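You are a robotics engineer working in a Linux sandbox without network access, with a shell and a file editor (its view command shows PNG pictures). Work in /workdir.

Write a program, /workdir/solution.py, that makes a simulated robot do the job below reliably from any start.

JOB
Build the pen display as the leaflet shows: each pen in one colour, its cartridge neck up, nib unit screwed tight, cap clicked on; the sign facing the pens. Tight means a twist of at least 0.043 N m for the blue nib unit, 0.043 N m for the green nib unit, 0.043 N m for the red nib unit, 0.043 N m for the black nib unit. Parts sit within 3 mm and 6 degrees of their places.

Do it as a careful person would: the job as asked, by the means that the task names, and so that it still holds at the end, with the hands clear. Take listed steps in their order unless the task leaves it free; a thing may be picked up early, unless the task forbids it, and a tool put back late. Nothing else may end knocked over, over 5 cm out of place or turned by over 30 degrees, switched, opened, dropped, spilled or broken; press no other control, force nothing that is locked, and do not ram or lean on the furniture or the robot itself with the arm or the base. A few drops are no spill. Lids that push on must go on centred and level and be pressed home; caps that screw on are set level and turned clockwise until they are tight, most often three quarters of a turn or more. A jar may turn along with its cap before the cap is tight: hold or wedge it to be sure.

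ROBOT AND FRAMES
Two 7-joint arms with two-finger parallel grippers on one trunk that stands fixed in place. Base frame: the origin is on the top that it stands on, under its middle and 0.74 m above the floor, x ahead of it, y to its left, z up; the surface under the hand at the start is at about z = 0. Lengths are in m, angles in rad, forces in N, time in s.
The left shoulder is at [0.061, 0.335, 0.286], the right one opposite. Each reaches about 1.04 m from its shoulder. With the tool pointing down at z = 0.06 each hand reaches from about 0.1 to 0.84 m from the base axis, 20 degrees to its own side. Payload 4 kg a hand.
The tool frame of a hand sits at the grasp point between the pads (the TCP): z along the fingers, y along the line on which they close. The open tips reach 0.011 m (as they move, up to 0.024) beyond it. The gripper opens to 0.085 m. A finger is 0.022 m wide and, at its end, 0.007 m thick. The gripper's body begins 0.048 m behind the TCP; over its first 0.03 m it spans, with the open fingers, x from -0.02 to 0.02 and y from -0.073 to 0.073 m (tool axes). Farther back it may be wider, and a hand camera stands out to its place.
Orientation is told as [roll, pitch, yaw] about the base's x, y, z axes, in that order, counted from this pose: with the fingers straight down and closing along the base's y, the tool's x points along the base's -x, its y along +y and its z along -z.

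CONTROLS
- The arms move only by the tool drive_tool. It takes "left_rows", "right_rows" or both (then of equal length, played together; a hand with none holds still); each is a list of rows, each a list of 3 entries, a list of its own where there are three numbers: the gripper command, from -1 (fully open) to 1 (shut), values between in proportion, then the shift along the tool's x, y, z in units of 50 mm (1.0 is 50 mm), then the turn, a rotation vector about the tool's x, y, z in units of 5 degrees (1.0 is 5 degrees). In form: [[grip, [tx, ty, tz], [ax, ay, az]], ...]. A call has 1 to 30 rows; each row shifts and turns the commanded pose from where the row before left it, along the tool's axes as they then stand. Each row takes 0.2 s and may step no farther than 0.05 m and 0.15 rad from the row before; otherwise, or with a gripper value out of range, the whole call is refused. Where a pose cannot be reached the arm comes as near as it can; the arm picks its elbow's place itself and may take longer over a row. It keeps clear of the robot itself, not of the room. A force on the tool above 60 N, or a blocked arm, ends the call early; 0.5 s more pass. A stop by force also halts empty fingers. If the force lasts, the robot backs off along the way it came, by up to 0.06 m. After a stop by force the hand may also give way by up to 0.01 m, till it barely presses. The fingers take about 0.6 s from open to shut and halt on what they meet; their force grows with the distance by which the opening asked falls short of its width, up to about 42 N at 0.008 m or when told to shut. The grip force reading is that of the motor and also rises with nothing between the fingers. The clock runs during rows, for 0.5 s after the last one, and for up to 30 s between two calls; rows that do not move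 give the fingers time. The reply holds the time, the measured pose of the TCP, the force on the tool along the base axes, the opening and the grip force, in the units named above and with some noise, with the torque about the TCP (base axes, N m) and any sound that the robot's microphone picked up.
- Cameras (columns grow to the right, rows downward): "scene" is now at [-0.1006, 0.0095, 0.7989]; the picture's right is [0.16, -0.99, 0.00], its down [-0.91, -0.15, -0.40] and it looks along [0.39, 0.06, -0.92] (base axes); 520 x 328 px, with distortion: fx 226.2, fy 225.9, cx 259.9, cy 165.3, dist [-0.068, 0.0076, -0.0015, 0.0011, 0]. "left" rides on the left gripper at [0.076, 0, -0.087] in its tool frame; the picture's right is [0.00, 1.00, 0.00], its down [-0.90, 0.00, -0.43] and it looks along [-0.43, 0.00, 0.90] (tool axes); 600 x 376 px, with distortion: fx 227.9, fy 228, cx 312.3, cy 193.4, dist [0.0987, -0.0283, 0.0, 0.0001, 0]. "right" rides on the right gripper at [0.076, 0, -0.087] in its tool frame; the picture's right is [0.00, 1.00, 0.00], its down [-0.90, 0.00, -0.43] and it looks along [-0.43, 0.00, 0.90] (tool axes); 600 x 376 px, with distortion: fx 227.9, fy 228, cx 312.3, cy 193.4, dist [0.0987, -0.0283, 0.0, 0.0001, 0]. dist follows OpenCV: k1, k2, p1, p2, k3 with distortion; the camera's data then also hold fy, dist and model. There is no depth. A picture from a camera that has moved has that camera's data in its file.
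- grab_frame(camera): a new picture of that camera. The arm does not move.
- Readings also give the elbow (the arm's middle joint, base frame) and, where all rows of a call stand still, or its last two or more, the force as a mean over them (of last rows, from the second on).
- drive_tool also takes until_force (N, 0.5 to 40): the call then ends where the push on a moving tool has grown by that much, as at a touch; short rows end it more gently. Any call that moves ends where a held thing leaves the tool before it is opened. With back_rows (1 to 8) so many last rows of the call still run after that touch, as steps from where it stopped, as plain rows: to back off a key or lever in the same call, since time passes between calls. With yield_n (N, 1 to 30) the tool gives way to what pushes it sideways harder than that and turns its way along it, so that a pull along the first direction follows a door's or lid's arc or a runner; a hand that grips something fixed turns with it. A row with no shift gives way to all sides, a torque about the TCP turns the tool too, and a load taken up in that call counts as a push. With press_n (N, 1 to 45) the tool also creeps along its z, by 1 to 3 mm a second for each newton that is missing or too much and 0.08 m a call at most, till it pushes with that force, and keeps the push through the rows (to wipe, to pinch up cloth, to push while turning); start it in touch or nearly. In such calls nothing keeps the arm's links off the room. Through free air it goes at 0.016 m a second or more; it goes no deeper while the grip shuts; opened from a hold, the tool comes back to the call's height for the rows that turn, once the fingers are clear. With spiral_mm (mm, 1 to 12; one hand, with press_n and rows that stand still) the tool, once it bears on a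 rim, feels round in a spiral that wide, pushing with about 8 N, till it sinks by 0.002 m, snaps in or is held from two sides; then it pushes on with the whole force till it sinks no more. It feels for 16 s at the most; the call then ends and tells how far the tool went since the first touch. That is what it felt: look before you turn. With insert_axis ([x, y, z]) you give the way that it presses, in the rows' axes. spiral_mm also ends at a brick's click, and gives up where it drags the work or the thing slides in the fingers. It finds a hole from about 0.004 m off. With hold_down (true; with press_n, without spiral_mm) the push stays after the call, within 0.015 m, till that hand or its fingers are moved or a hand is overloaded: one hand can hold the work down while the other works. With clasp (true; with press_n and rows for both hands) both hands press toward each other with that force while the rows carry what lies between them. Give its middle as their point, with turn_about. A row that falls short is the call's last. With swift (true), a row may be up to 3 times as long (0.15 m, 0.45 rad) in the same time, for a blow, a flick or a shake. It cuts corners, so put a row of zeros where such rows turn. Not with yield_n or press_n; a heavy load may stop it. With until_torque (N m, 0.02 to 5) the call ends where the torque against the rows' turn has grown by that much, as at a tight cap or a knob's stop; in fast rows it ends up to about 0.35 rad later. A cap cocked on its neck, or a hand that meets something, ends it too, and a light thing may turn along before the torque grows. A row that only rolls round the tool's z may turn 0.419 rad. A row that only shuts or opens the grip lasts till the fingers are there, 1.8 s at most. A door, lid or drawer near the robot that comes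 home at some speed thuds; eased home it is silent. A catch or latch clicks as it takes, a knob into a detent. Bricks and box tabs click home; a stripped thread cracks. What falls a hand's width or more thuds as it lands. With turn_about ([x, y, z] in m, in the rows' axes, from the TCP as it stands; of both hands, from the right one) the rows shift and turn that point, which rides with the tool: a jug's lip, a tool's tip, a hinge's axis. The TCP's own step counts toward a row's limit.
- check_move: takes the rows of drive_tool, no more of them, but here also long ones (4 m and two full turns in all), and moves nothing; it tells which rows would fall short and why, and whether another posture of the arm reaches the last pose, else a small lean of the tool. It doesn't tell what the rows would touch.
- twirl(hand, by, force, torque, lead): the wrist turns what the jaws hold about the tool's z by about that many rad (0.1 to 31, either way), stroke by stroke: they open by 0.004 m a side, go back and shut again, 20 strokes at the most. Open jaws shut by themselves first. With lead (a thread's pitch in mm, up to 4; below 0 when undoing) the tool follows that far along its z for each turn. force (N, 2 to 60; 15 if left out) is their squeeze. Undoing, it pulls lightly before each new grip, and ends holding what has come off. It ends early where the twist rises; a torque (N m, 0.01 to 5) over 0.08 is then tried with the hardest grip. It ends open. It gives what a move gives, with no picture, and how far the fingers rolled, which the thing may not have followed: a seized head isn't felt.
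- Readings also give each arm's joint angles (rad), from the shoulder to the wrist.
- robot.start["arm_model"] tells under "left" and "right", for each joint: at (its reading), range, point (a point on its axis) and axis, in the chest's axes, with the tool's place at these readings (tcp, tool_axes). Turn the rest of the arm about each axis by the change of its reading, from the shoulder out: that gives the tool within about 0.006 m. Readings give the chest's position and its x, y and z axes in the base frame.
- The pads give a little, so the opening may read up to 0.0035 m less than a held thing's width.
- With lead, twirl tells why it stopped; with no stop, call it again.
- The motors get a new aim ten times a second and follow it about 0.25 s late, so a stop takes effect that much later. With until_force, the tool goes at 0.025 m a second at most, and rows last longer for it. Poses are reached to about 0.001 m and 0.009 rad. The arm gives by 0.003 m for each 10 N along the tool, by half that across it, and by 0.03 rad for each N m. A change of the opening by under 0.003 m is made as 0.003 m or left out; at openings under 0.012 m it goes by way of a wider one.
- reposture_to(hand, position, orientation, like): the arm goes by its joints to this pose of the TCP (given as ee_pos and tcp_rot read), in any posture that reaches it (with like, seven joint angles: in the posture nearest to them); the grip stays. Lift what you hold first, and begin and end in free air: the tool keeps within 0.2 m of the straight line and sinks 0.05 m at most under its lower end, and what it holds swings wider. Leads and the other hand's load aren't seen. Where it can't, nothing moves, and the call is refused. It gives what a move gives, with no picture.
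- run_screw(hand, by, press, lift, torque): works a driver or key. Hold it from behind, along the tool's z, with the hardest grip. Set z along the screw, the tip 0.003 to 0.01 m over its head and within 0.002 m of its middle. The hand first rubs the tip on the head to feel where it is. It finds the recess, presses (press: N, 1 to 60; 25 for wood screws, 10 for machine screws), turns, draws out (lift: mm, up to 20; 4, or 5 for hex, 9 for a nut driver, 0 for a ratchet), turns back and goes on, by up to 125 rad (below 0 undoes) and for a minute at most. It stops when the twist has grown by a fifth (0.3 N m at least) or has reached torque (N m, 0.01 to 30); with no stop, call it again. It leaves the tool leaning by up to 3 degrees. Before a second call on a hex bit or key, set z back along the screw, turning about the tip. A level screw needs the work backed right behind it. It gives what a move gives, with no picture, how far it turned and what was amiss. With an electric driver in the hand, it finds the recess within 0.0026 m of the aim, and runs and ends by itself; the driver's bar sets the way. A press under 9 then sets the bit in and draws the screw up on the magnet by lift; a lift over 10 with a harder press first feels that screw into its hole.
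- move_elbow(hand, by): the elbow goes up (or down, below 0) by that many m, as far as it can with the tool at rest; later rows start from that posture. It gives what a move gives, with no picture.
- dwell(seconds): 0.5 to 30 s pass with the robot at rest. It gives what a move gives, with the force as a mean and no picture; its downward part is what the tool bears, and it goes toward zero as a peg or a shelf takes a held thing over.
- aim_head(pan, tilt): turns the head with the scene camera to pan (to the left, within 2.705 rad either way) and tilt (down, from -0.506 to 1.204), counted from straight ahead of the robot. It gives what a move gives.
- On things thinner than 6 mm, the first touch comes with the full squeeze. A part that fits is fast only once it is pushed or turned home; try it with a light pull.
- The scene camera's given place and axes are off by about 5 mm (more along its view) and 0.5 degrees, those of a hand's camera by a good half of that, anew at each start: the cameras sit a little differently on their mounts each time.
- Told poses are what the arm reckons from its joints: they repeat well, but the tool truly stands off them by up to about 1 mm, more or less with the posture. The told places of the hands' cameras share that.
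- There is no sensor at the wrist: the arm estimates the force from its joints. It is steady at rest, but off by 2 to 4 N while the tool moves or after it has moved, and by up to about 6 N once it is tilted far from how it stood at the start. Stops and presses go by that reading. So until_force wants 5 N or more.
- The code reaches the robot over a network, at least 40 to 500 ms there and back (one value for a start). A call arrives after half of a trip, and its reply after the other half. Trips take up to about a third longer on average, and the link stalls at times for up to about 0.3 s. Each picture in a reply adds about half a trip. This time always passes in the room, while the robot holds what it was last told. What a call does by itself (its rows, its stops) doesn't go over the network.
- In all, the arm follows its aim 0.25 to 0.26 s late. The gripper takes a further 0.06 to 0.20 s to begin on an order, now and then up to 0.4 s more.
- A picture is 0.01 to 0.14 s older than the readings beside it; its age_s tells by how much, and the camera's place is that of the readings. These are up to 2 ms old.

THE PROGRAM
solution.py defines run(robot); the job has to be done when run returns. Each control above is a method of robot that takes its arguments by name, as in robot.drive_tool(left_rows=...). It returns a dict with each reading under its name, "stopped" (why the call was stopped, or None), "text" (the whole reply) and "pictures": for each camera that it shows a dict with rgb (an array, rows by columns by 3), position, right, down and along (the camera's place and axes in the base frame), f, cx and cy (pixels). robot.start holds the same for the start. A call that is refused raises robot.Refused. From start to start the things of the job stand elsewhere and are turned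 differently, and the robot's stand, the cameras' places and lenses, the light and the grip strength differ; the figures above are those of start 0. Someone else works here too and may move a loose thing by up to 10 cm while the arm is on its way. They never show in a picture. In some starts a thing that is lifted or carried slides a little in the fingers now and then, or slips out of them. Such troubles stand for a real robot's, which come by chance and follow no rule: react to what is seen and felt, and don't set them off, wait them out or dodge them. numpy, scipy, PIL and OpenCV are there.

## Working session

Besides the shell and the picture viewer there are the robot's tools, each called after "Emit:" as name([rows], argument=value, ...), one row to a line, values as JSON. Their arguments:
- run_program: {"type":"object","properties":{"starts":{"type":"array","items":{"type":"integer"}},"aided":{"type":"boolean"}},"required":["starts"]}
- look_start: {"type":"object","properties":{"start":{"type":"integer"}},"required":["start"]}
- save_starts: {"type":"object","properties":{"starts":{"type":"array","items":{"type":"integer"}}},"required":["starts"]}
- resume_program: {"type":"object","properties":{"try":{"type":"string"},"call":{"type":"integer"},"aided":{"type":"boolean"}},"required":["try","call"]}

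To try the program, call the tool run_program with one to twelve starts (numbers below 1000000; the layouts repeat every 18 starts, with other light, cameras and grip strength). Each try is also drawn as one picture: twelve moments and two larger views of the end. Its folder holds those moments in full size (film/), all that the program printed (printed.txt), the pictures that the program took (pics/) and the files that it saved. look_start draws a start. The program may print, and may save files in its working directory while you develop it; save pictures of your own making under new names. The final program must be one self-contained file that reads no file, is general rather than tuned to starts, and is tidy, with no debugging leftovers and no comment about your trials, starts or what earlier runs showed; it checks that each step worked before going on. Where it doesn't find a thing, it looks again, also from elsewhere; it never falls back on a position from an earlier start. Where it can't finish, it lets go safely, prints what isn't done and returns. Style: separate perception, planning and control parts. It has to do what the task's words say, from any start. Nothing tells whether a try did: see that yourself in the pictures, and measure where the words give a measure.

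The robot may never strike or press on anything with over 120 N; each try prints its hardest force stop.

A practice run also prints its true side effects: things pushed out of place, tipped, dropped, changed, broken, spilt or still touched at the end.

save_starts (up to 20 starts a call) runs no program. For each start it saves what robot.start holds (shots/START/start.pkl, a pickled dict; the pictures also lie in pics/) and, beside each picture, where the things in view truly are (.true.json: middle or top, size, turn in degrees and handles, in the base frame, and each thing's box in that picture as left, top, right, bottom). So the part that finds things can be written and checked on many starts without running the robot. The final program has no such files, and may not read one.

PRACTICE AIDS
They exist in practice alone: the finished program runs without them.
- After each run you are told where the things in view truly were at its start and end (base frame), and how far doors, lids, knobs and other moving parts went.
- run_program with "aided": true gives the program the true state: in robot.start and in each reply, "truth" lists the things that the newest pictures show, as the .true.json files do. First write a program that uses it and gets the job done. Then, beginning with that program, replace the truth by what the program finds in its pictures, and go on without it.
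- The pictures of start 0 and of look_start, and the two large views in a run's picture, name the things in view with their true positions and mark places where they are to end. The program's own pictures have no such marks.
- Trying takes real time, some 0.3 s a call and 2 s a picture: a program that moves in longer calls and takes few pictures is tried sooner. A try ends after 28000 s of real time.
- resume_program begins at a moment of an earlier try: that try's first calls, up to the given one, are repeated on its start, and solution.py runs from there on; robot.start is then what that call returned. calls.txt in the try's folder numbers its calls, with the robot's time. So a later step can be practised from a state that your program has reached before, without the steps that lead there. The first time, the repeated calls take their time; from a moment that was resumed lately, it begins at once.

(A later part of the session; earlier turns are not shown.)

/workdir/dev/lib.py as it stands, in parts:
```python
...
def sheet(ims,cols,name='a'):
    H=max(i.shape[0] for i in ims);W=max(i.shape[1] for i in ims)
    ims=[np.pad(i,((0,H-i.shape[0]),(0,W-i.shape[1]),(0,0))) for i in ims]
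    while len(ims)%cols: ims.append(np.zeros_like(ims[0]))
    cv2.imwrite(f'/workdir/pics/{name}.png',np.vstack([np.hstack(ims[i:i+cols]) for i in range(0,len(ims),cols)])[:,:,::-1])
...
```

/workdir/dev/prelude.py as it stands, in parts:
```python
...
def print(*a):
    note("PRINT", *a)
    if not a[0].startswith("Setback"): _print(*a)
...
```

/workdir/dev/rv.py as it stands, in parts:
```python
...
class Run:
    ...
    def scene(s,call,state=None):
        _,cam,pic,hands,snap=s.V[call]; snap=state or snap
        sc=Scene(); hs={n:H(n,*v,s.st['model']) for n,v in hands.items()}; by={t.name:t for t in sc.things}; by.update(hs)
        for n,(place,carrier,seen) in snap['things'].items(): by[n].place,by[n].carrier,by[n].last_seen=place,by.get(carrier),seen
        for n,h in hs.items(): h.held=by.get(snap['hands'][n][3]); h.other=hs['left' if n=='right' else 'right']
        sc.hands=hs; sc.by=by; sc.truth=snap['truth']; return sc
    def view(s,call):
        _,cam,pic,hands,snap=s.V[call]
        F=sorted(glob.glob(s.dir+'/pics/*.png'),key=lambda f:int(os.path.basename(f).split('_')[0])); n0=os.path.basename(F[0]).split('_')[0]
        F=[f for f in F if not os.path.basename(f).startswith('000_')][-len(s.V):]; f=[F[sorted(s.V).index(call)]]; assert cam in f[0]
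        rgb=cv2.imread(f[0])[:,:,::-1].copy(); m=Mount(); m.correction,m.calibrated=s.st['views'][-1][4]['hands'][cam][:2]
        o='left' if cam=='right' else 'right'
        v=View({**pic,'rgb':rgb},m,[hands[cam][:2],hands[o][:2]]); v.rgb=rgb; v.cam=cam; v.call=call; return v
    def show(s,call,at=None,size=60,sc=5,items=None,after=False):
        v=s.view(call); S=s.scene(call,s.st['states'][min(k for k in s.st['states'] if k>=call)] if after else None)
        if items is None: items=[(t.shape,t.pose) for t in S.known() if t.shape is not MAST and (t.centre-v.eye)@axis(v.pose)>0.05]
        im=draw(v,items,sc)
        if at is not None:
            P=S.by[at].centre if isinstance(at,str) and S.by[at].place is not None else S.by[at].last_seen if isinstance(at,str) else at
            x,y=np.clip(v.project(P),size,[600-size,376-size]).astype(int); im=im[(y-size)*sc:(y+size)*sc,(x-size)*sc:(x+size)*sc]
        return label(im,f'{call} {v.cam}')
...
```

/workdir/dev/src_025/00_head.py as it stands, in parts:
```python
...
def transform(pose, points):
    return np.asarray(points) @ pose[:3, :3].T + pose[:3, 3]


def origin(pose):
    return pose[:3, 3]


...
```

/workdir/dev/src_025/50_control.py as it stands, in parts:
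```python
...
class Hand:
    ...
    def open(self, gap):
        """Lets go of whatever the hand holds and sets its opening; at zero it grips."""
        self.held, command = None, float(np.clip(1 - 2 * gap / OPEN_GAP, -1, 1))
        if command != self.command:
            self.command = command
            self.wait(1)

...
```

```bash
cd /workdir; cat dev/lg.sh; W=190 dev/lg.sh 025_start140 385 470
```

```text
#!/bin/bash
# lg.sh RUN from to [pattern to drop]
awk -v a=${2:-0} -v b=${3:-99999} '$1+0>=a && $1+0<=b && $2 ~ /^[0-9.]+$/' /workdir/runs/$1/log.txt | grep -Ev "${4:-settle|follow|move_elbow}" | sed -E 's/ +/ /g; s/\[ /[/g; s/ \]/]/g' | cut -c1-${W:-150}
 389 579.1 lowered green cartridge [0. 0. 0.] [0.9 1.12 1.35]
 391 581.6 == black cartridge 1
 396 586.1 confirm black cartridge True at [281.63 104.39 42.02] tilt 1
 397 586.1 take black cartridge left 0.00 4.00 0.00 20.80
 403 595.2 shut 6.70 6.80 [-0.09 -0.18 -0.53]
 404 596.9 == black cartridge 2
 410 604.8 inspect black cartridge 0.82 d[1.65 -0.15 -0.9] r[0.04 -0.05 -0.] at [332.22 25.73 286.09] tilt 45
 414 609.4 inspect2 0.62 d[0. 0.54 -0.] r[-0.08 0. -0.] d[0.19 0. 0.35] r[0. 0.05 -0.]
 420 617.4 barrel 0.68 [-0.03 -0.04 -0.]
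 420 617.4 hover left [-0.4 0.33 0.48]
 420 617.4 own view 0.80 [0.16 -1.34] d[1.05 0.12 0.32] r[0.15 1.2 0.]
 425 623.0 lowered black cartridge [0. 0. 0.] [0.71 -0.53 60.33]
 428 626.6 lowered black cartridge [1.2 0. 0.] [1.61 0.17 60.23]
 431 630.1 lowered black cartridge [-1.2 0. 0.] [-1.19 -0.43 60.33]
 434 633.4 lowered black cartridge [0. 1.2 0.] [0.21 1.37 60.23]
 437 636.9 lowered black cartridge [-0. -1.2 0.] [-0.09 -2.03 60.03]
 440 640.4 lowered black cartridge [1.34 1.34 0.] [1.41 1.07 59.83]
 443 643.9 lowered black cartridge [-1.34 -1.34 0.] [-1.69 -1.13 60.03]
 446 647.2 lowered black cartridge [-1.34 1.34 0.] [-0.99 1.57 60.43]
 449 650.4 lowered black cartridge [1.34 -1.34 0.] [1.11 -1.73 60.13]
 452 654.5 lowered black cartridge [2.8 0. 0.] [3.11 -0.43 51.03]
 455 658.0 lowered black cartridge [-2.8 0. 0.] [-1.39 0.07 51.93]
 458 664.9 lowered black cartridge [0. 2.8 0.] [0.71 3.47 6.93]
 460 667.6 == red cartridge 1
 465 672.7 confirm red cartridge True at [281.51 204.8 42.74] tilt 0
 466 672.7 take red cartridge left 0.41 4.00 0.00 20.80
```

```bash
cd /workdir; cat dev/src/10_shapes.py | sed -n 95,252p; cat dev/rv.py
```

```text
    def clearance(self, points):
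        """A lower bound on each point's distance from the shape, negative inside."""
        heights = points @ self.normals.T - self.offsets
        return np.maximum.reduceat(heights, self.firsts, axis=1).min(1)

    def cast(self, eye, points, margin=0.0):
        """What the rays from the eye through the points meet first: its material, and the share of the way to it."""
        rate = (points - eye) @ self.normals.T
        crossing = (self.offsets + margin - self.normals @ eye) / np.where(rate == 0, 1e-12, rate)
        enter = np.maximum.reduceat(np.where(rate < 0, crossing, 0), self.firsts, axis=1)
        leave = np.minimum.reduceat(np.where(rate >= 0, crossing, np.inf), self.firsts, axis=1)
        enter = np.c_[np.where(enter < leave, enter, np.inf), np.full(len(points), 1e6)]
        return self.materials[enter.argmin(1)], enter.min(1)

    def edges(self):
        """Points along the marks, or else along all edges: each with its direction and its faces' normals."""
        if self.marks:
            lines = [(a, b, Z, -Z) for mark in self.marks for a, b in zip(mark, np.roll(mark, -1, axis=0))]
        else:
            lines = [edge for piece in self.pieces for edge in piece.edges()]
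        samples = [(a + share * (b - a), unit(b - a), first, second) for a, b, first, second in lines
                   for share in midpoints(np.linalg.norm(b - a), self.spacing)]
        return np.array(samples).transpose(1, 0, 2)

    def outline(self, eye, pixel):
        """The edges seen from the eye: points, directions across them, and the materials behind and ahead."""
        points, along, first, second = self.edges
        rays = points - eye
        across = unit(np.cross(rays, along))
        if self.marks:
            return points, across, np.full(len(points), self.materials[0]), np.full(len(points), '')
        facing = np.array([np.sum(normal * rays, axis=1) < 0 for normal in (first, second)])
        sharp = np.sum(first * second, axis=1) < 0.7
        keep = (facing[0] != facing[1]) | (facing[0] & sharp)
        points, across = points[keep], across[keep]
        seen = self.cast(eye, points, -0.3 * MM)[1] > 1 - 0.5 * MM / np.linalg.norm(points - eye, axis=1)
        behind, ahead = (self.cast(eye, points + side * pixel * across)[0] for side in (-1, 1))
        flip = behind == ''
        across[flip] *= -1
        behind, ahead = np.where(flip, ahead, behind), np.where(flip, behind, ahead)
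        keep = seen & (behind != ahead)
        return points[keep], across[keep], behind[keep], ahead[keep]

    @functools.cache
    def hull(self, step):
        """Points along all edges and across all faces, for collision checks."""
        points = []
        for piece in self.pieces:
            for (a, b, c, d), _ in piece.faces():
                u = np.linspace(0, 1, 2 + int(np.linalg.norm(b - a) / step))[:, None, None]
                v = np.linspace(0, 1, 2 + int(np.linalg.norm(d - a) / step))[None, :, None]
                points.append(((a + u * (b - a)) * (1 - v) + (d + u * (c - d)) * v).reshape(-1, 3))
        points = np.vstack(points)
        points = points[np.unique(np.round(points / (step / 3)), axis=0, return_index=True)[1]]
        return points[self.clearance(points) > -0.5 * MM]


# The robot.
OPEN_GAP = 0.0853
CAMERA_IN_TOOL = pose_along([0.076, 0, -0.087], [-0.43, 0, 0.903], Y)


def fingertip(gap):
    """How far the fingertips reach beyond the TCP at an opening."""
    return 0.011 + np.sqrt(0.0575 ** 2 - (gap / 2 - 0.0057) ** 2) - 0.044


@functools.cache
def gripper(gap_mm):
    """The palm, the fingers and their links at an opening, in the tool's frame."""
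    pad, tip = gap_mm / 2, fingertip(gap_mm * MM) / MM
    knuckle = (63 + 0.11 * gap_mm, -63 - 0.26 * gap_mm)
    links = ((11, [(pad, tip), (pad + 7.5, tip), (pad + 7.5, tip - 38), (pad, tip - 38)]),
             (12, [(pad + 3, tip - 6), (pad + 12.5, tip - 6), (pad + 31, tip - 47), (pad + 3, tip - 50)]),
             (19, [(pad + 1, tip - 39), (pad + 14, tip - 39), (21, -84), (7, -84)]),
             (15, [(pad + 19, tip - 51), (pad + 31, tip - 47), knuckle, (30, -90)]))
    pieces = [extruded(width, [(side * y, z) for y, z in outline]) for width, outline in links for side in (1, -1)]
    return Shape(pieces + [extruded(14, [(-20, -50), (20, -50), (42, -82), (42, -105), (-42, -105), (-42, -82)])])


WRIST = Shape([lathe(-310, -100, 40, 40, 'white', 12), box((35, 102), (-15, 15), (-130, -84), 'black'),
               box((-56, -28), (-20, 20), (-125, -85), 'black'), box((35, 82), (-47, 47), (-165, -135), 'white')])
CAMERA_CORNERS = np.vstack([piece.corners for piece in WRIST.pieces[1::2]])
LIMB, COLUMN = Shape([lathe(0, 420, 50, 50, 'white', 12)]), Shape([lathe(0, 700, 58, 58, 'white', 12)])
MAST = Shape([Piece(polygon(60, 0, 12) * MM, polygon(40, 800, 12) * MM - 0.1 * X, 'black')])

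# The stand, and the places on it that the leaflet gives to each colour.
PENS = ('blue', 'green', 'red', 'black')
INKS = ('purple', 'orange')
STAND_TOP, STAND_FLOOR = 30 * MM, 8 * MM
PEN_HOLES = {colour: np.array([x, -30, 0]) * MM for colour, x in zip(PENS, (-72, -24, 24, 72))}
INK_WELLS = {colour: np.array([x, 27, 0]) * MM for colour, x in zip(INKS, (-85, 85))}
SIGN_SLOT = np.array([0, 35, 0]) * MM

STAND = Shape([box((-120, 120), (-60, 60), (0, 30), 'white')], spacing=3 * MM, marks=[
    rectangle(-120, 120, -60, 60, 30) * MM, rectangle(-46, 46, -2.1, 2.1, 30)[::-1] * MM + SIGN_SLOT,
    *(polygon(9, 30, 6)[::-1] * MM + hole for hole in PEN_HOLES.values()),
    *(polygon(18, 30)[::-1] * MM + well for well in INK_WELLS.values())])

# The rack of the barrels, cartridges and sign; the peg board of the other parts; the tray and the propped leaflet.
BOARD_TOP, RACK_TOP, RACK_FLOOR, PEG_WIDTH = 12 * MM, 24 * MM, 6 * MM, 10.4 * MM
ROWS = [[np.array([x, y, 0]) * MM for x in (-75, -25, 25, 75)] for y in (0, -52)]
RACK_SLOT = np.array([0, 58, 0]) * MM
RACK = Shape([box((-105, 105), (-80, 80), (0, 24), 'wood')], [rectangle(-105, 105, -80, 80, 24) * MM], 4 * MM)
BOARD = Shape([box((-105, 105), (-80, 80), (0, 12), 'wood')]
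              + [lathe(12, 24, 5.2, 5.2, 'wood', 12).moved(shift(place)) for row in ROWS for place in row],
              [rectangle(-105, 105, -80, 80, 12) * MM], 4 * MM)
TRAY = Shape([Piece(bevelled(146, 111, 10, 0) * MM, bevelled(152, 117, 10, 44) * MM, 'grey'),
              Piece(rectangle(-135, 135, -100, 100, 44) * MM, rectangle(-80, 80, -45, 45, 115) * MM, 'grey')],
             [rectangle(-152, 152, -117, 117, 44) * MM, rectangle(-145, 145, -110, 110, 44)[::-1] * MM], 5 * MM)
LEANING = shift([0, -0.0965, 0.003]) @ turn(X * 54 * DEG)
LEAFLET = Shape([extruded(210, [(-97, 0), (97, 0), (95, 266), (-97, 3)], 'white')], spacing=5 * MM, marks=[
    transform(LEANING, rectangle(-210, 210, 0, 325, 0) * MM),
    transform(LEANING, rectangle(31, 177, 12, 77, 0)[::-1] * MM)])


@dataclass(frozen=True)
class Kind:
    """A kind of part. Its origin is the middle of its lower end; lengths in the profile are millimetres."""
    name: str
    colours: tuple
    profile: tuple      # sections from below: (from, to, lower radius, upper radius, material or None for its colour)
    seat: float         # the height of its lower end in the finished display
    entry: float        # the height at which its lower end meets what takes it
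    top_grip: float     # how far above its lower end the fingertips are when it is held from above
    flats: int = 0      # how many flat sides it has, one of them toward +x; none if it is round

    @property
    def length(self):
        return self.profile[-1][1] * MM

    def radius(self, height):
        heights = np.ravel([(low, high - 1e-6) for low, high, *_ in self.profile]) * MM
        return np.interp(height, heights, np.ravel([section[2:4] for section in self.profile]) * MM)

    def width(self, low, high):
        """Its greatest thickness between two heights."""
        return 2 * self.radius(np.linspace(low, high, 20)).max()

    @functools.cache
    def shape(self, colour):
        if self is SIGN:
            return Shape([box((-1.5, 1.3), (-45, 45), (0, 110), 'white'), box((1.3, 1.5), (-45, 45), (0, 110), colour)])
        return Shape([lathe(*size, material or colour, 24 if material or not self.flats else self.flats)
                      for *size, material in self.profile])


BARREL = Kind('barrel', PENS, ((0, 78, 8.5, 8.5, None), (78, 86, 6, 6, 'gold')), STAND_FLOOR, STAND_TOP, 56 * MM, 6)
CARTRIDGE = Kind('cartridge', PENS, ((0, 65, 3.4, 3.4, None), (65, 73, 3.2, 3.2, 'white')), 34.5 * MM, 94 * MM, 58 * MM)
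NIB = Kind('nib unit', PENS, ((0, 3, 8.6, 8.6, 'gold'), (3, 14, 8.5, 8.5, None), (14, 24, 6.2, 6.2, None),
                              (24, 32, 6.2, 5.2, None), (32, 51, 3.6, 1, 'gold')), 86.5 * MM, 107.5 * MM, 18 * MM)
CAP = Kind('cap', PENS, ((0, 3, 8.7, 8.7, None), (3, 7, 9, 9, 'gold'), (7, 44, 8.8, 8.7, None),
                         (44, 47, 8.7, 6.5, None)), 100 * MM, 138 * MM, 25 * MM)
BOTTLE = Kind('ink bottle', INKS, ((0, 13.5, 17, 17, None), (13.5, 30, 17.2, 17.2, 'white'), (30, 34, 17, 17, None),
                                   (34, 42, 17, 12, None), (42, 58.5, 13, 13, None)), STAND_FLOOR, STAND_TOP, 43 * MM)
SIGN = Kind('sign', ('teal',), ((0, 110, 1.5, 1.5, None),), STAND_FLOOR, STAND_TOP, 85 * MM, 2)
LEAFLET_STEPS = (BARREL, CARTRIDGE, NIB, CAP, BOTTLE, SIGN)
"""run viewer helpers"""
exec(open('/workdir/dev/lib.py').read())
class H:
    def can_follow(s,p): return True
    def __init__(s,name,pose,gap,joints,model):
        s.name,s.pose,s.gap,s.joints=name,pose,gap,joints; s.side=1 if name=='left' else -1; s.held=None
        s.arm=Arm(model['arm_model'][name],np.array(model['chest position'])); s.home=pose_along([.33,s.side*.3,.36],-Z,X)
class Run:
    def __init__(s,name):
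        s.dir=f'/workdir/runs/{name}'; s.st=pickle.load(open(s.dir+'/state.pkl','rb')); s.V={v[0]:v for v in s.st['views']}
    def scene(s,call,state=None):
        _,cam,pic,hands,snap=s.V[call]; snap=state or snap
        sc=Scene(); hs={n:H(n,*v,s.st['model']) for n,v in hands.items()}; by={t.name:t for t in sc.things}; by.update(hs)
        for n,(place,carrier,seen) in snap['things'].items(): by[n].place,by[n].carrier,by[n].last_seen=place,by.get(carrier),seen
        for n,h in hs.items(): h.held=by.get(snap['hands'][n][3]); h.other=hs['left' if n=='right' else 'right']
        sc.hands=hs; sc.by=by; sc.truth=snap['truth']; return sc
    def view(s,call):
        _,cam,pic,hands,snap=s.V[call]
        F=sorted(glob.glob(s.dir+'/pics/*.png'),key=lambda f:int(os.path.basename(f).split('_')[0])); n0=os.path.basename(F[0]).split('_')[0]
        F=[f for f in F if not os.path.basename(f).startswith('000_')][-len(s.V):]; f=[F[sorted(s.V).index(call)]]; assert cam in f[0]
        rgb=cv2.imread(f[0])[:,:,::-1].copy(); m=Mount(); m.correction,m.calibrated=s.st['views'][-1][4]['hands'][cam][:2]
        o='left' if cam=='right' else 'right'
        v=View({**pic,'rgb':rgb},m,[hands[cam][:2],hands[o][:2]]); v.rgb=rgb; v.cam=cam; v.call=call; return v
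    def show(s,call,at=None,size=60,sc=5,items=None,after=False):
        v=s.view(call); S=s.scene(call,s.st['states'][min(k for k in s.st['states'] if k>=call)] if after else None)
        if items is None: items=[(t.shape,t.pose) for t in S.known() if t.shape is not MAST and (t.centre-v.eye)@axis(v.pose)>0.05]
        im=draw(v,items,sc)
        if at is not None:
            P=S.by[at].centre if isinstance(at,str) and S.by[at].place is not None else S.by[at].last_seen if isinstance(at,str) else at
            x,y=np.clip(v.project(P),size,[600-size,376-size]).astype(int); im=im[(y-size)*sc:(y+size)*sc,(x-size)*sc:(x+size)*sc]
        return label(im,f'{call} {v.cam}')
if __name__=='__main__' and len(sys.argv)>2 and sys.argv[0].endswith('rv.py'):
    r=Run(sys.argv[1]); at=None if sys.argv[2]=='-' else sys.argv[2]; calls=[int(a) for a in sys.argv[3:]]
    calls=[min(r.V,key=lambda k:(abs(k-c),k)) for c in calls]
    sheet([r.show(c,at,sc=4,size=55) if at else r.show(c,sc=1 if len(calls)>4 else 2 if len(calls)<3 else 1) for c in calls],4 if at else 3 if len(calls)>2 else 1)
```

```bash
cd /workdir; W=190 dev/lg.sh 025_start140 0 385 | grep -E "black|barrel" | head -50; ls runs/025_start140 runs/025_start140/pics | head -40; grep -h "lowered .* cartridge" runs/02[45]_*/log.txt | awk '{print $4}' | sort | uniq -c
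```

```text
 122 184.0 found blue barrel 0.53 at [334.51 105.29 49.51] tilt 0
 122 184.0 found green barrel 0.50 at [334.09 204.88 49.16] tilt 0
 122 184.0 found red barrel 0.53 at [334.98 55.46 49.27] tilt 0
 122 184.0 found black barrel 0.30 at [334.52 154.33 49.29] tilt 1
 122 184.0 found black cartridge 0.63 at [282.84 104.98 42.49] tilt 0
 154 235.5 found black nib unit 0.64 at [379.36 -268.61 7.27] tilt 102
 154 235.5 found black cap 0.60 at [282.43 -538.07 9.01] tilt 91
 154 235.5 == black barrel 1
 161 276.3 confirm black barrel True at [334.2 154.01 49.05] tilt 0
 162 276.3 take black barrel left 0.01 4.00 0.00 31.00
 169 287.5 == black barrel 2
 176 295.9 inspect black barrel 0.82 d[2.09 -0.21 -0.61] r[0.11 0.22 0.01] at [331.7 31.18 290.09] tilt 45
 191 315.4 lowered black barrel [0.81 0.46 0.66] 16.80
 193 318.3 == green barrel 1
 198 323.6 confirm green barrel True at [333.76 204.21 49.03] tilt 1
 199 323.6 take green barrel left 0.01 4.00 0.00 31.00
 206 334.0 == green barrel 2
 212 342.0 inspect green barrel 0.77 d[4.09 -0.11 0.17] r[0.05 0.6 -0.01] at [333. 30.26 289.95] tilt 45
 227 362.8 lowered green barrel [0.44 0.22 0.86] 16.80
 229 365.3 == red barrel 1
 234 369.2 confirm red barrel True at [334.1 54.53 49.09] tilt 0
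 235 369.2 take red barrel left 0.00 4.00 0.00 31.00
 242 379.5 == red barrel 2
 248 387.4 inspect red barrel 0.77 d[1.29 0.13 -0.86] r[0.08 0.08 0.01] at [332.32 30.64 291.12] tilt 45
 263 406.3 lowered red barrel [0.08 0.32 1.07] 16.80
 265 408.8 == blue barrel 1
 270 413.2 confirm blue barrel True at [333.57 103.92 49.1] tilt 1
 271 413.2 take blue barrel left 0.00 4.00 0.00 31.00
 278 423.5 == blue barrel 2
 284 431.4 inspect blue barrel 0.82 d[1.57 -0.7 -0.31] r[0.14 -0.53 -0.03] at [332.12 31.58 290.71] tilt 45
 299 451.0 lowered blue barrel [0.4 -0.19 0.18] 17.10
 317 477.3 seated blue barrel 0.71 [0.21 0.39 1.65] 0.26
 317 477.3 seated green barrel 0.67 [-1.28 -0.19 0.69] 0.98
 317 477.3 seated red barrel 0.67 [0.12 -0.05 0.61] 0.10
 317 477.3 seated black barrel 0.61 [-0. -0.23 1.23] 0.32
 348 518.9 barrel 0.55 [0.39 -0.32 -0.01]
 384 567.9 barrel 0.55 [-0.42 -0.22 -0.01]
runs/025_start140:
calls.txt
film
film.png
log.txt
pics
printed.txt
solution.py
state.pkl

runs/025_start140/pics:
000_left.json
000_left.png
000_right.json
000_right.png
000_scene.json
000_scene.png
011_left.json
011_left.png
016_left.json
016_left.png
021_left.json
021_left.png
025_left.json
025_left.png
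030_left.json
030_left.png
035_left.json
035_left.png
040_left.json
040_left.png
048_right.json
048_right.png
053_right.json
053_right.png
058_right.json
058_right.png
064_right.json
064_right.png
069_right.json
     48 black
     26 blue
     25 green
     26 red
```

```bash
cd /workdir; export OMP_NUM_THREADS=1 OPENBLAS_NUM_THREADS=1; cat > dev/t.py <<'E'
exec(open('/workdir/dev/rv.py').read().split("if __name__")[0])
r=Run('025_start140')
print([k for k in sorted(r.V) if 380<k<560])
ims=[]
for c in (410,414,420,384):
    v=r.view(c); S=r.scene(c)
    n='black' if c>400 else 'green'
    at = S.by[n+' cartridge'].centre if c in(410,414) else transform(S.by[n+' barrel'].pose,0.086*Z)
    ims.append(r.show(c,at,60,4,items=[]))
sheet(ims,2)
E
python dev/t.py; W=190 dev/lg.sh 024_start113 0 9999 | grep -E "black cartridge|own view|hover" | grep -A22 "== black cartridge 2" | head -50
```

```text
[384, 396, 410, 414, 420, 465, 479, 483, 489, 495, 499, 505, 511, 515, 521, 535, 539, 546, 552, 556]
 366 656.1 == black cartridge 2
 372 666.1 inspect black cartridge 0.81 d[-0.3 -0.38 -0.06] r[0.07 -0.28 0.02] at [328.55 26.32 284.54] tilt 45
 382 682.4 hover left [-0.44 0.15 -0.61]
 382 682.4 own view 0.44 [0.2 0.19] d[-0.22 0.17 0.11] r[-0.17 1.36 -0.05]
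 387 689.7 lowered black cartridge [0. 0. 0.] [0.33 0.28 60.17]
 390 694.0 lowered black cartridge [1.2 0. 0.] [1.93 -0.62 59.97]
 393 698.4 lowered black cartridge [-1.2 0. 0.] [-0.87 0.48 59.97]
 396 702.6 lowered black cartridge [0. 1.2 0.] [0.23 0.88 60.07]
 399 706.9 lowered black cartridge [-0. -1.2 0.] [0.23 -1.12 59.97]
 402 711.2 lowered black cartridge [1.34 1.34 0.] [1.23 1.48 60.17]
 405 715.5 lowered black cartridge [-1.34 -1.34 0.] [-1.27 -1.02 59.67]
 408 719.8 lowered black cartridge [-1.34 1.34 0.] [-1.27 1.38 59.87]
 411 724.1 lowered black cartridge [1.34 -1.34 0.] [2.13 -1.92 59.77]
 414 728.4 lowered black cartridge [2.8 0. 0.] [3.23 -0.12 59.37]
 417 732.7 lowered black cartridge [-2.8 0. 0.] [-2.97 0.18 59.87]
 420 737.9 lowered black cartridge [0. 2.8 0.] [0.83 2.68 51.87]
 423 742.3 lowered black cartridge [-0. -2.8 0.] [0.43 -4.02 51.97]
 424 743.6 PRINT Setback: the black cartridge did not go in.
 424 743.6 == black cartridge 3
 431 755.2 inspect black cartridge 0.80 d[11.13 -0.33 -0.77] r[0.07 10.74 0.06] at [334.94 26.1 284.91] tilt 46
 441 770.2 hover left [0.31 0.38 0.13]
 441 770.2 own view 0.86 [-0.86 3.31] d[-2.94 -0.67 0.36] r[0.7 -0.44 -0.07]
 450 785.2 inspect black cartridge 0.81 d[-1.41 -0.28 -0.05] r[0.05 -0.12 -0.] at [323.05 25.77 286.06] tilt 46
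```

View /workdir/pics/a.png

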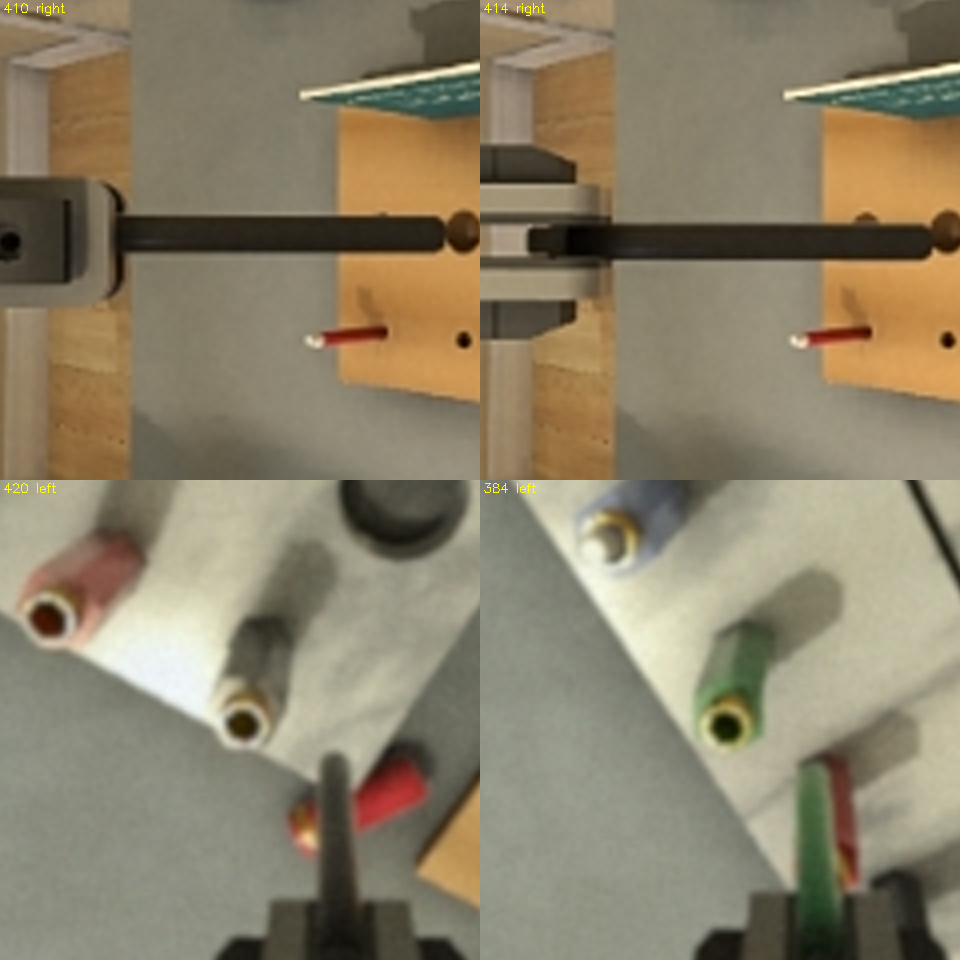

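```bash
cd /workdir; export OMP_NUM_THREADS=1 OPENBLAS_NUM_THREADS=1; cat > dev/t.py <<'E'
exec(open('/workdir/dev/rv.py').read().split("if __name__")[0])
ims=[]
for run,cs in (('025_start140',(410,414,420)),('024_start113',(372,376,382))):
  r=Run(run)
  for c in cs:
    c=min(r.V,key=lambda k:abs(k-c))
    v=r.view(c); S=r.scene(c); S2=r.scene(c,r.st['states'][min(k for k in r.st['states'] if k>=c)])
    n='black'
    ca=S.by[n+' cartridge']
    at = transform(ca.pose,0.02*Z) if c!=cs[2] else (transform(S.by[n+' barrel'].pose,0.086*Z)+origin(ca.pose))/2
    ims.append(r.show(c,at,40,5,items=[(ca.shape,ca.pose),(S.by['black barrel'].shape,S.by['black barrel'].pose)] ))
sheet(ims,3)
E
python dev/t.py; W=190 dev/lg.sh 024_start113 450 520 | grep -E "black cartridge|own view|hover" 
```

```text
 450 785.2 inspect black cartridge 0.81 d[-1.41 -0.28 -0.05] r[0.05 -0.12 -0.] at [323.05 25.77 286.06] tilt 46
 460 800.4 hover left [-0.2 0.27 -0.14]
 460 800.4 own view 0.84 [-0.41 1.83] d[-1.63 -0.32 0.21] r[0.13 -0.12 -0.07]
 465 812.5 lowered black cartridge [0. 0. 0.] [2.01 1.06 2.66]
 498 862.6 hover left [0.16 -0.52 0.47]
 498 862.6 own view 0.56 [-0.16 1.46] d[-1.22 -0.13 -0.2] r[-0.26 0.45 -0.02]
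```

View /workdir/pics/a.png

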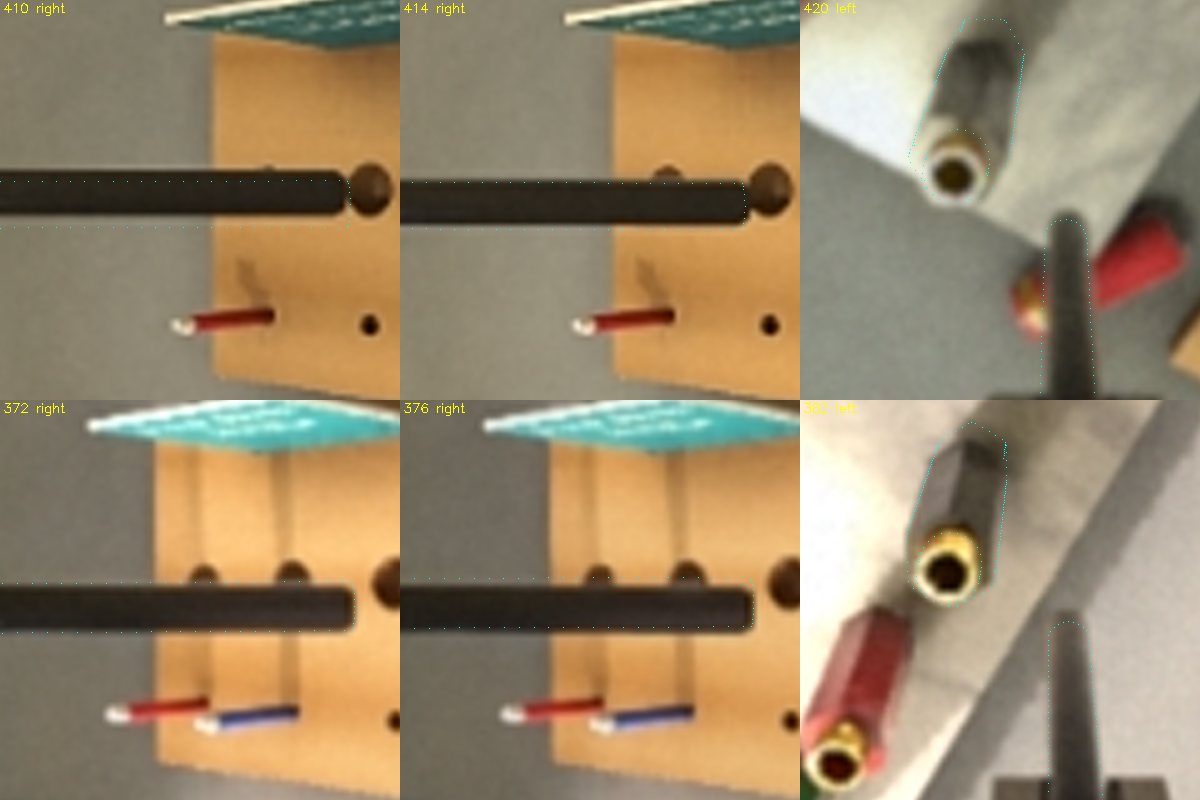

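```bash
cd /workdir; for f in runs/02[45]_*/log.txt; do sed -E 's/ +/ /g; s/\[ /[/g; s/ \]/]/g' $f | awk -v f=$(basename $(dirname $f)) '/inspect [a-z]+ cartridge/{i=$7" "$8" "$9; i2=""} /inspect2/{i2=$4" "$6} /own view/{o=$0; sub(/.*own view /,"",o)} /lowered .* cartridge \[0. 0. 0.\]/{l=$0; sub(/.*lowered /,"",l); sub(/cartridge \[0. 0. 0.\]/,"",l); print substr(f,10), l, "|", o, "|", i2}'; done | sort -k2,2 -s | cut -c1-140 | awk '$2=="black" || NR%3==0'
```

```text
109 black  [0.67 -0.1 0.57] | 0.50 [0. 2.52] d[-2.47 -0.01 0.29] r[0.25 -1.32 -0.01] | 0.47 -0.53
110 black  [0.18 -0.88 4.87] | 0.33 [0.82 -1.09] d[1.06 0.7 -0.] r[-0.34 -0.12 -0.02] | -0.31 0.81
111 black  [0.52 -0.29 2.85] | 0.70 [0.07 1.67] d[-1.57 0.06 0.21] r[0.2 -0.26 0.01] | 0.55 0.3
112 black  [0.19 -0.01 2.] | 0.76 [0.26 1.12] d[-1.1 0.21 0.21] r[0.14 -0.54 0.01] | 0.62 -0.39
113 black  [0.33 0.28 60.17] | 0.44 [0.2 0.19] d[-0.22 0.17 0.11] r[-0.17 1.36 -0.05] | 0.63 -1.17
113 black  [2.01 1.06 2.66] | 0.84 [-0.41 1.83] d[-1.63 -0.32 0.21] r[0.13 -0.12 -0.07] | 0.65 -0.52
114 black  [0.3 -0.5 4.53] | 0.73 [0.09 0.64] d[-0.75 0.07 0.36] r[0.48 -1.15 0.01] | 0.56 1.84
117 black  [1.05 0.42 2.31] | 0.79 [0.54 0.85] d[-0.86 0.44 0.39] r[-0.11 -0.46 0.01] | 0.72 -0.38
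118 black  [1.07 -0.15 2.72] | 0.70 [0.73 1.48] d[-1.47 0.62 0.22] r[-0.67 -0.08 0.01] | 0.53 0.86
121 black  [0.31 -0.27 1.63] | 0.62 [-0.41 1.56] d[-1.54 -0.33 0.29] r[0.53 -1. 0.01] | 0.65 -0.18
123 black  [0.7 0.51 1.1] | 0.85 [-0.4 2.] d[-1.81 -0.31 0.28] r[0.13 0.45 -0.] | 0.61 0.51
124 black  [0.34 0.36 3.24] | 0.79 [-0.32 1.2] d[-1.15 -0.26 0.26] r[-0.01 -0.3 -0.02] | 0.60 -0.48
125 black  [-0.05 0.05 2.18] | 0.69 [-0.25 1.74] d[-1.6 -0.2 0.16] r[-0.09 -0.95 0.] | 0.64 0.62
109 black  [0.8 -0.27 2.61] | 0.83 [-0.09 1.7] d[-1.48 -0.07 0.34] r[0.14 0.26 -0.02] | 0.76 -0.45
110 black  [0.86 -0.44 4.5] | 0.67 [-0.01 1.58] d[-1.52 0. 0.26] r[0.21 -0.83 -0.04] | 0.56 0.26
123 black  [0.62 0.2 1.62] | 0.83 [-1.13 2.71] d[-2.37 -0.88 0.22] r[0.58 0.44 -0.01] | 0.64 0.17
125 black  [-0.33 0.09 2.62] | 0.68 [0.5 1.94] d[-1.76 0.4 0.15] r[-0.13 -0.61 0.] | 0.64 0.33
130 black  [-0.42 -0.08 1.25] | 0.77 [-0.45 1.84] d[-1.7 -0.37 0.21] r[0.73 -0.28 -0.] | 0.67 -1.07
133 black  [-0.23 -0.12 2.03] | 0.75 [0.58 1.19] d[-1.17 0.48 0.27] r[-0.14 -0.42 -0.05] | 0.62 -0.42
134 black  [-0.42 0.31 3.95] | 0.70 [-0.07 0.84] d[-0.92 -0.06 0.36] r[0.76 -1.11 0.02] | 0.49 0.28
137 black  [0.27 -1. 2.15] | 0.80 [1.19 -0.02] d[0.1 0.97 -0.2] r[-0.6 0.96 0.] | 0.49 -1.36
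138 black  [0.26 0.25 4.48] | 0.85 [0.42 0.07] d[-0.17 0.32 0.3] r[-0.19 -0.43 0.01] | 0.73 0.08
140 black  [0.71 -0.53 60.33] | 0.80 [0.16 -1.34] d[1.05 0.12 0.32] r[0.15 1.2 0.] | 0.62 0.54
142 black  [0.22 -0.33 1.56] | 0.80 [-0.06 1.21] d[-1.23 -0.05 0.3] r[0.1 -0.41 0.01] | 0.61 -0.92
144 black  [0.7 -0.19 1.22] | 0.76 [-0.04 0.76] d[-0.81 -0.03 0.3] r[-0.18 -0.27 0.] | 0.52 -0.29
110 blue  [0.6 -0.09 3.88] | 0.51 [0.05 0.95] d[-0.74 0.04 -0.25] r[0.12 0.12 -0.02] | 0.53 -0.43
113 blue  [-0.57 -0.78 1.27] | 0.62 [-1.73 2.35] d[-2.04 -1.43 -0.17] r[0.76 -0.23 0.] | 0.58 -1.56
118 blue  [0.21 -0.41 0.98] | 0.55 [-0.85 0.2] d[-0.28 -0.69 0.25] r[1. -1.18 0.02] | 0.60 0.57
124 blue  [0.06 0.17 1.87] | 0.60 [0.16 -0.11] d[0.14 0.13 -0.12] r[0.04 0.26 0.01] | 0.61 0.21
110 blue  [0.43 -0.59 4.07] | 0.46 [0.34 -0.28] d[0.36 0.27 -0.28] r[-0.16 0.21 -0.02] | 0.58 0.28
130 blue  [0.25 -0.15 1.03] | 0.39 [0.05 1.13] d[-1. 0.03 0.02] r[-0.26 -0.66 -0.02] | 0.62 0.19
137 blue  [0.33 0.2 1.81] | 0.70 [-0.25 1.13] d[-0.87 -0.21 -0.34] r[-0.87 0.58 0.] | 0.63 -0.83
142 blue  [-0.29 -1.4 1.73] | 0.65 [1.24 0.55] d[-0.38 1.02 -0.29] r[-0.94 -1.17 0.] | 0.57 0.25
110 green  [0.31 0.09 4.57] | 0.52 [-0.29 0.79] d[-0.6 -0.24 -0.23] r[0.3 -0.07 -0.02] | 0.53 -0.07
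113 green  [-0.55 -0.42 1.49] | 0.56 [-0.16 1.46] d[-1.22 -0.13 -0.2] r[-0.26 0.45 -0.02] | 0.64 -0.28
118 green  [0.26 -0.82 0.83] | 0.47 [-0.11 2.58] d[-2.15 -0.09 -0.52] r[-0.47 -9.26 -0.02] | 0.59 1.17
124 green  [0.39 -0.41 2.11] | 0.53 [-0.71 1.97] d[-1.6 -0.58 -0.22] r[0.98 -0.55 -0.01] | 0.61 -1.12
110 green  [0.48 0.84 3.38] | 0.47 [-0.21 1.63] d[-1.33 -0.17 -0.28] r[0.07 -0.21 -0.02] | 0.51 -0.17
130 green  [0.28 0.19 2.21] | 0.43 [0.37 1.78] d[-1.73 0.28 0.28] r[0.75 -0.79 -0.01] | 0.58 0.25
137 green  [0.83 0.06 0.43] | 0.65 [-0.74 1.82] d[-1.65 -0.61 -0.] r[0.36 0.07 -0.] | 0.63 -1.
142 green  [0.33 -0.22 1.85] | 0.66 [-0.3 1.48] d[-1.3 -0.25 -0.07] r[0.95 0.6 0.] | 0.63 -2.03
111 red  [-0.09 -0.9 59.72] | 0.80 [-1.26 2.47] d[-2.22 -1.02 0.04] r[1.16 -0.24 0.01] | 0.60 -0.64
114 red  [0.67 -0.58 3.02] | 0.75 [-0.02 0.61] d[-0.64 -0.02 0.19] r[0.49 -0.67 0.] | 0.57 1.17
121 red  [0.25 -0.54 2.61] | 0.70 [-0.84 1.62] d[-1.56 -0.68 0.2] r[1.08 -0.32 0.02] | 0.69 -0.95
125 red  [-0.06 0.16 0.51] | 0.74 [0.63 1.04] d[-0.95 0.51 0.08] r[-0.27 -0.37 0.] | 0.63 0.97
123 red  [0.01 -0.3 1.95] | 0.83 [-1.17 3.13] d[-2.56 -0.91 -0.15] r[0.63 -0.05 -0.03] | 0.74 -0.09
133 red  [0.67 -0.18 0.96] | 0.70 [0.22 1.22] d[-1.17 0.19 0.2] r[-0.04 -0.52 -0.03] | 0.63 -0.08
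138 red  [0.11 -0.16 2.67] | 0.73 [-0.38 1.18] d[-1.1 -0.3 0.2] r[-0.18 -0.72 0.01] | 0.63 -0.93
144 red  [0.68 -0.01 2.89] | 0.79 [-0.51 2.3] d[-2.02 -0.4 0.3] r[0.24 -0.64 -0.] | 0.62 -1.2
```

```bash
cd /workdir; W=170 dev/lg.sh 025_start109 1415 1515 zzz; grep -c "pressed .* cartridge" runs/02[0-5]_*/log.txt | grep -v ":0"
```

```text
1424 2383.0 follow stand 0.96 [0.36 0.32 -0.13]
1424 2383.0 seated purple ink bottle 0.76 [-0.12 1.11 0.95] 1.14
1424 2383.0 seated orange ink bottle 0.81 [-0.37 0.09 0.09] 0.73
1424 2383.0 == teal sign 1
1429 2387.7 follow rack 1.00 [0.38 0.24 0.55]
1429 2387.7 confirm teal sign True at [292.87 331.55 61.66] tilt 1
1430 2387.7 take teal sign left 0.42 4.00 0.00 17.00
1431 2389.0 settle [0.62 -0.43 -0.4] [-0.33 -0.18 0.36]
1432 2389.8 settle [-0.39 -0.07 -0.2] [0.18 -0.07 -0.22]
1433 2390.7 settle [0.27 1.01 0.3] [-0.05 0.33 0.24]
1434 2391.6 settle [0.2 -1.11 0.5] [0.18 -0.18 -0.33]
1436 2396.2 shut 2.70 3.00 [0.25 0.1 1.1]
1437 2397.8 == teal sign 2
1444 2406.1 inspect teal sign 0.89 d[-2.54 -0.16 0.35] r[0.06 -0.4 -0.06] at [325.93 37.5 296.74] tilt 45
1449 2417.8 ! left move_elbow ['left hand out of reach, approached as far as the arm can: row 1']
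1451 2418.9 follow stand 0.98 [0.09 -0.03 0.03]
1451 2418.9 hover left [0.36 0.31 0.07]
1452 2420.3 settle [-0.23 -0.16 -0.66] [0.26 0.23 -0.02]
1453 2421.1 settle [0.47 0.34 0.14] [-0.19 -0.44 0.]
1454 2422.0 settle [-0.33 -0.06 0.44] [0.26 0.23 -0.02]
1455 2422.8 settle [-0.23 -1.16 4.04] [-0.29 0.18 -0.04]
1457 2425.8 PRINT Setback: the left hand fell short.
1457 2425.8 == teal sign 3
1457 2425.8 PRINT Setback: the teal sign could not be held out.
1457 2425.8 == teal sign 4
1458 2427.4 ! right reposture_to []
1461 2438.7 ! left reposture_to []
1464 2441.6 ! left reposture_to []
1470 2450.6 inspect teal sign 0.79 d[8.36 -0.34 7.25] r[0.04 4.18 -0.09] at [334.85 34.05 291.71] tilt 45
1470 2450.6 PRINT Setback: there was no way to the place of the teal sign.
1470 2450.6 == teal sign 5
1479 2467.0 == teal sign 6
1491 2485.7 confirm teal sign 2 0.10 False at [304.6 -38.25 5.09] tilt 93
1503 2500.7 ! right move_elbow ['right hand out of reach, approached as far as the arm can: row 1']
1508 2506.5 ! right move_elbow ['right hand out of reach, approached as far as the arm can: row 1']
1510 2507.7 PRINT Setback: the teal sign was not where it had been seen.
1510 2507.7 == teal sign 7
runs/020_start48/log.txt:1
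runs/025_start138/log.txt:1
```

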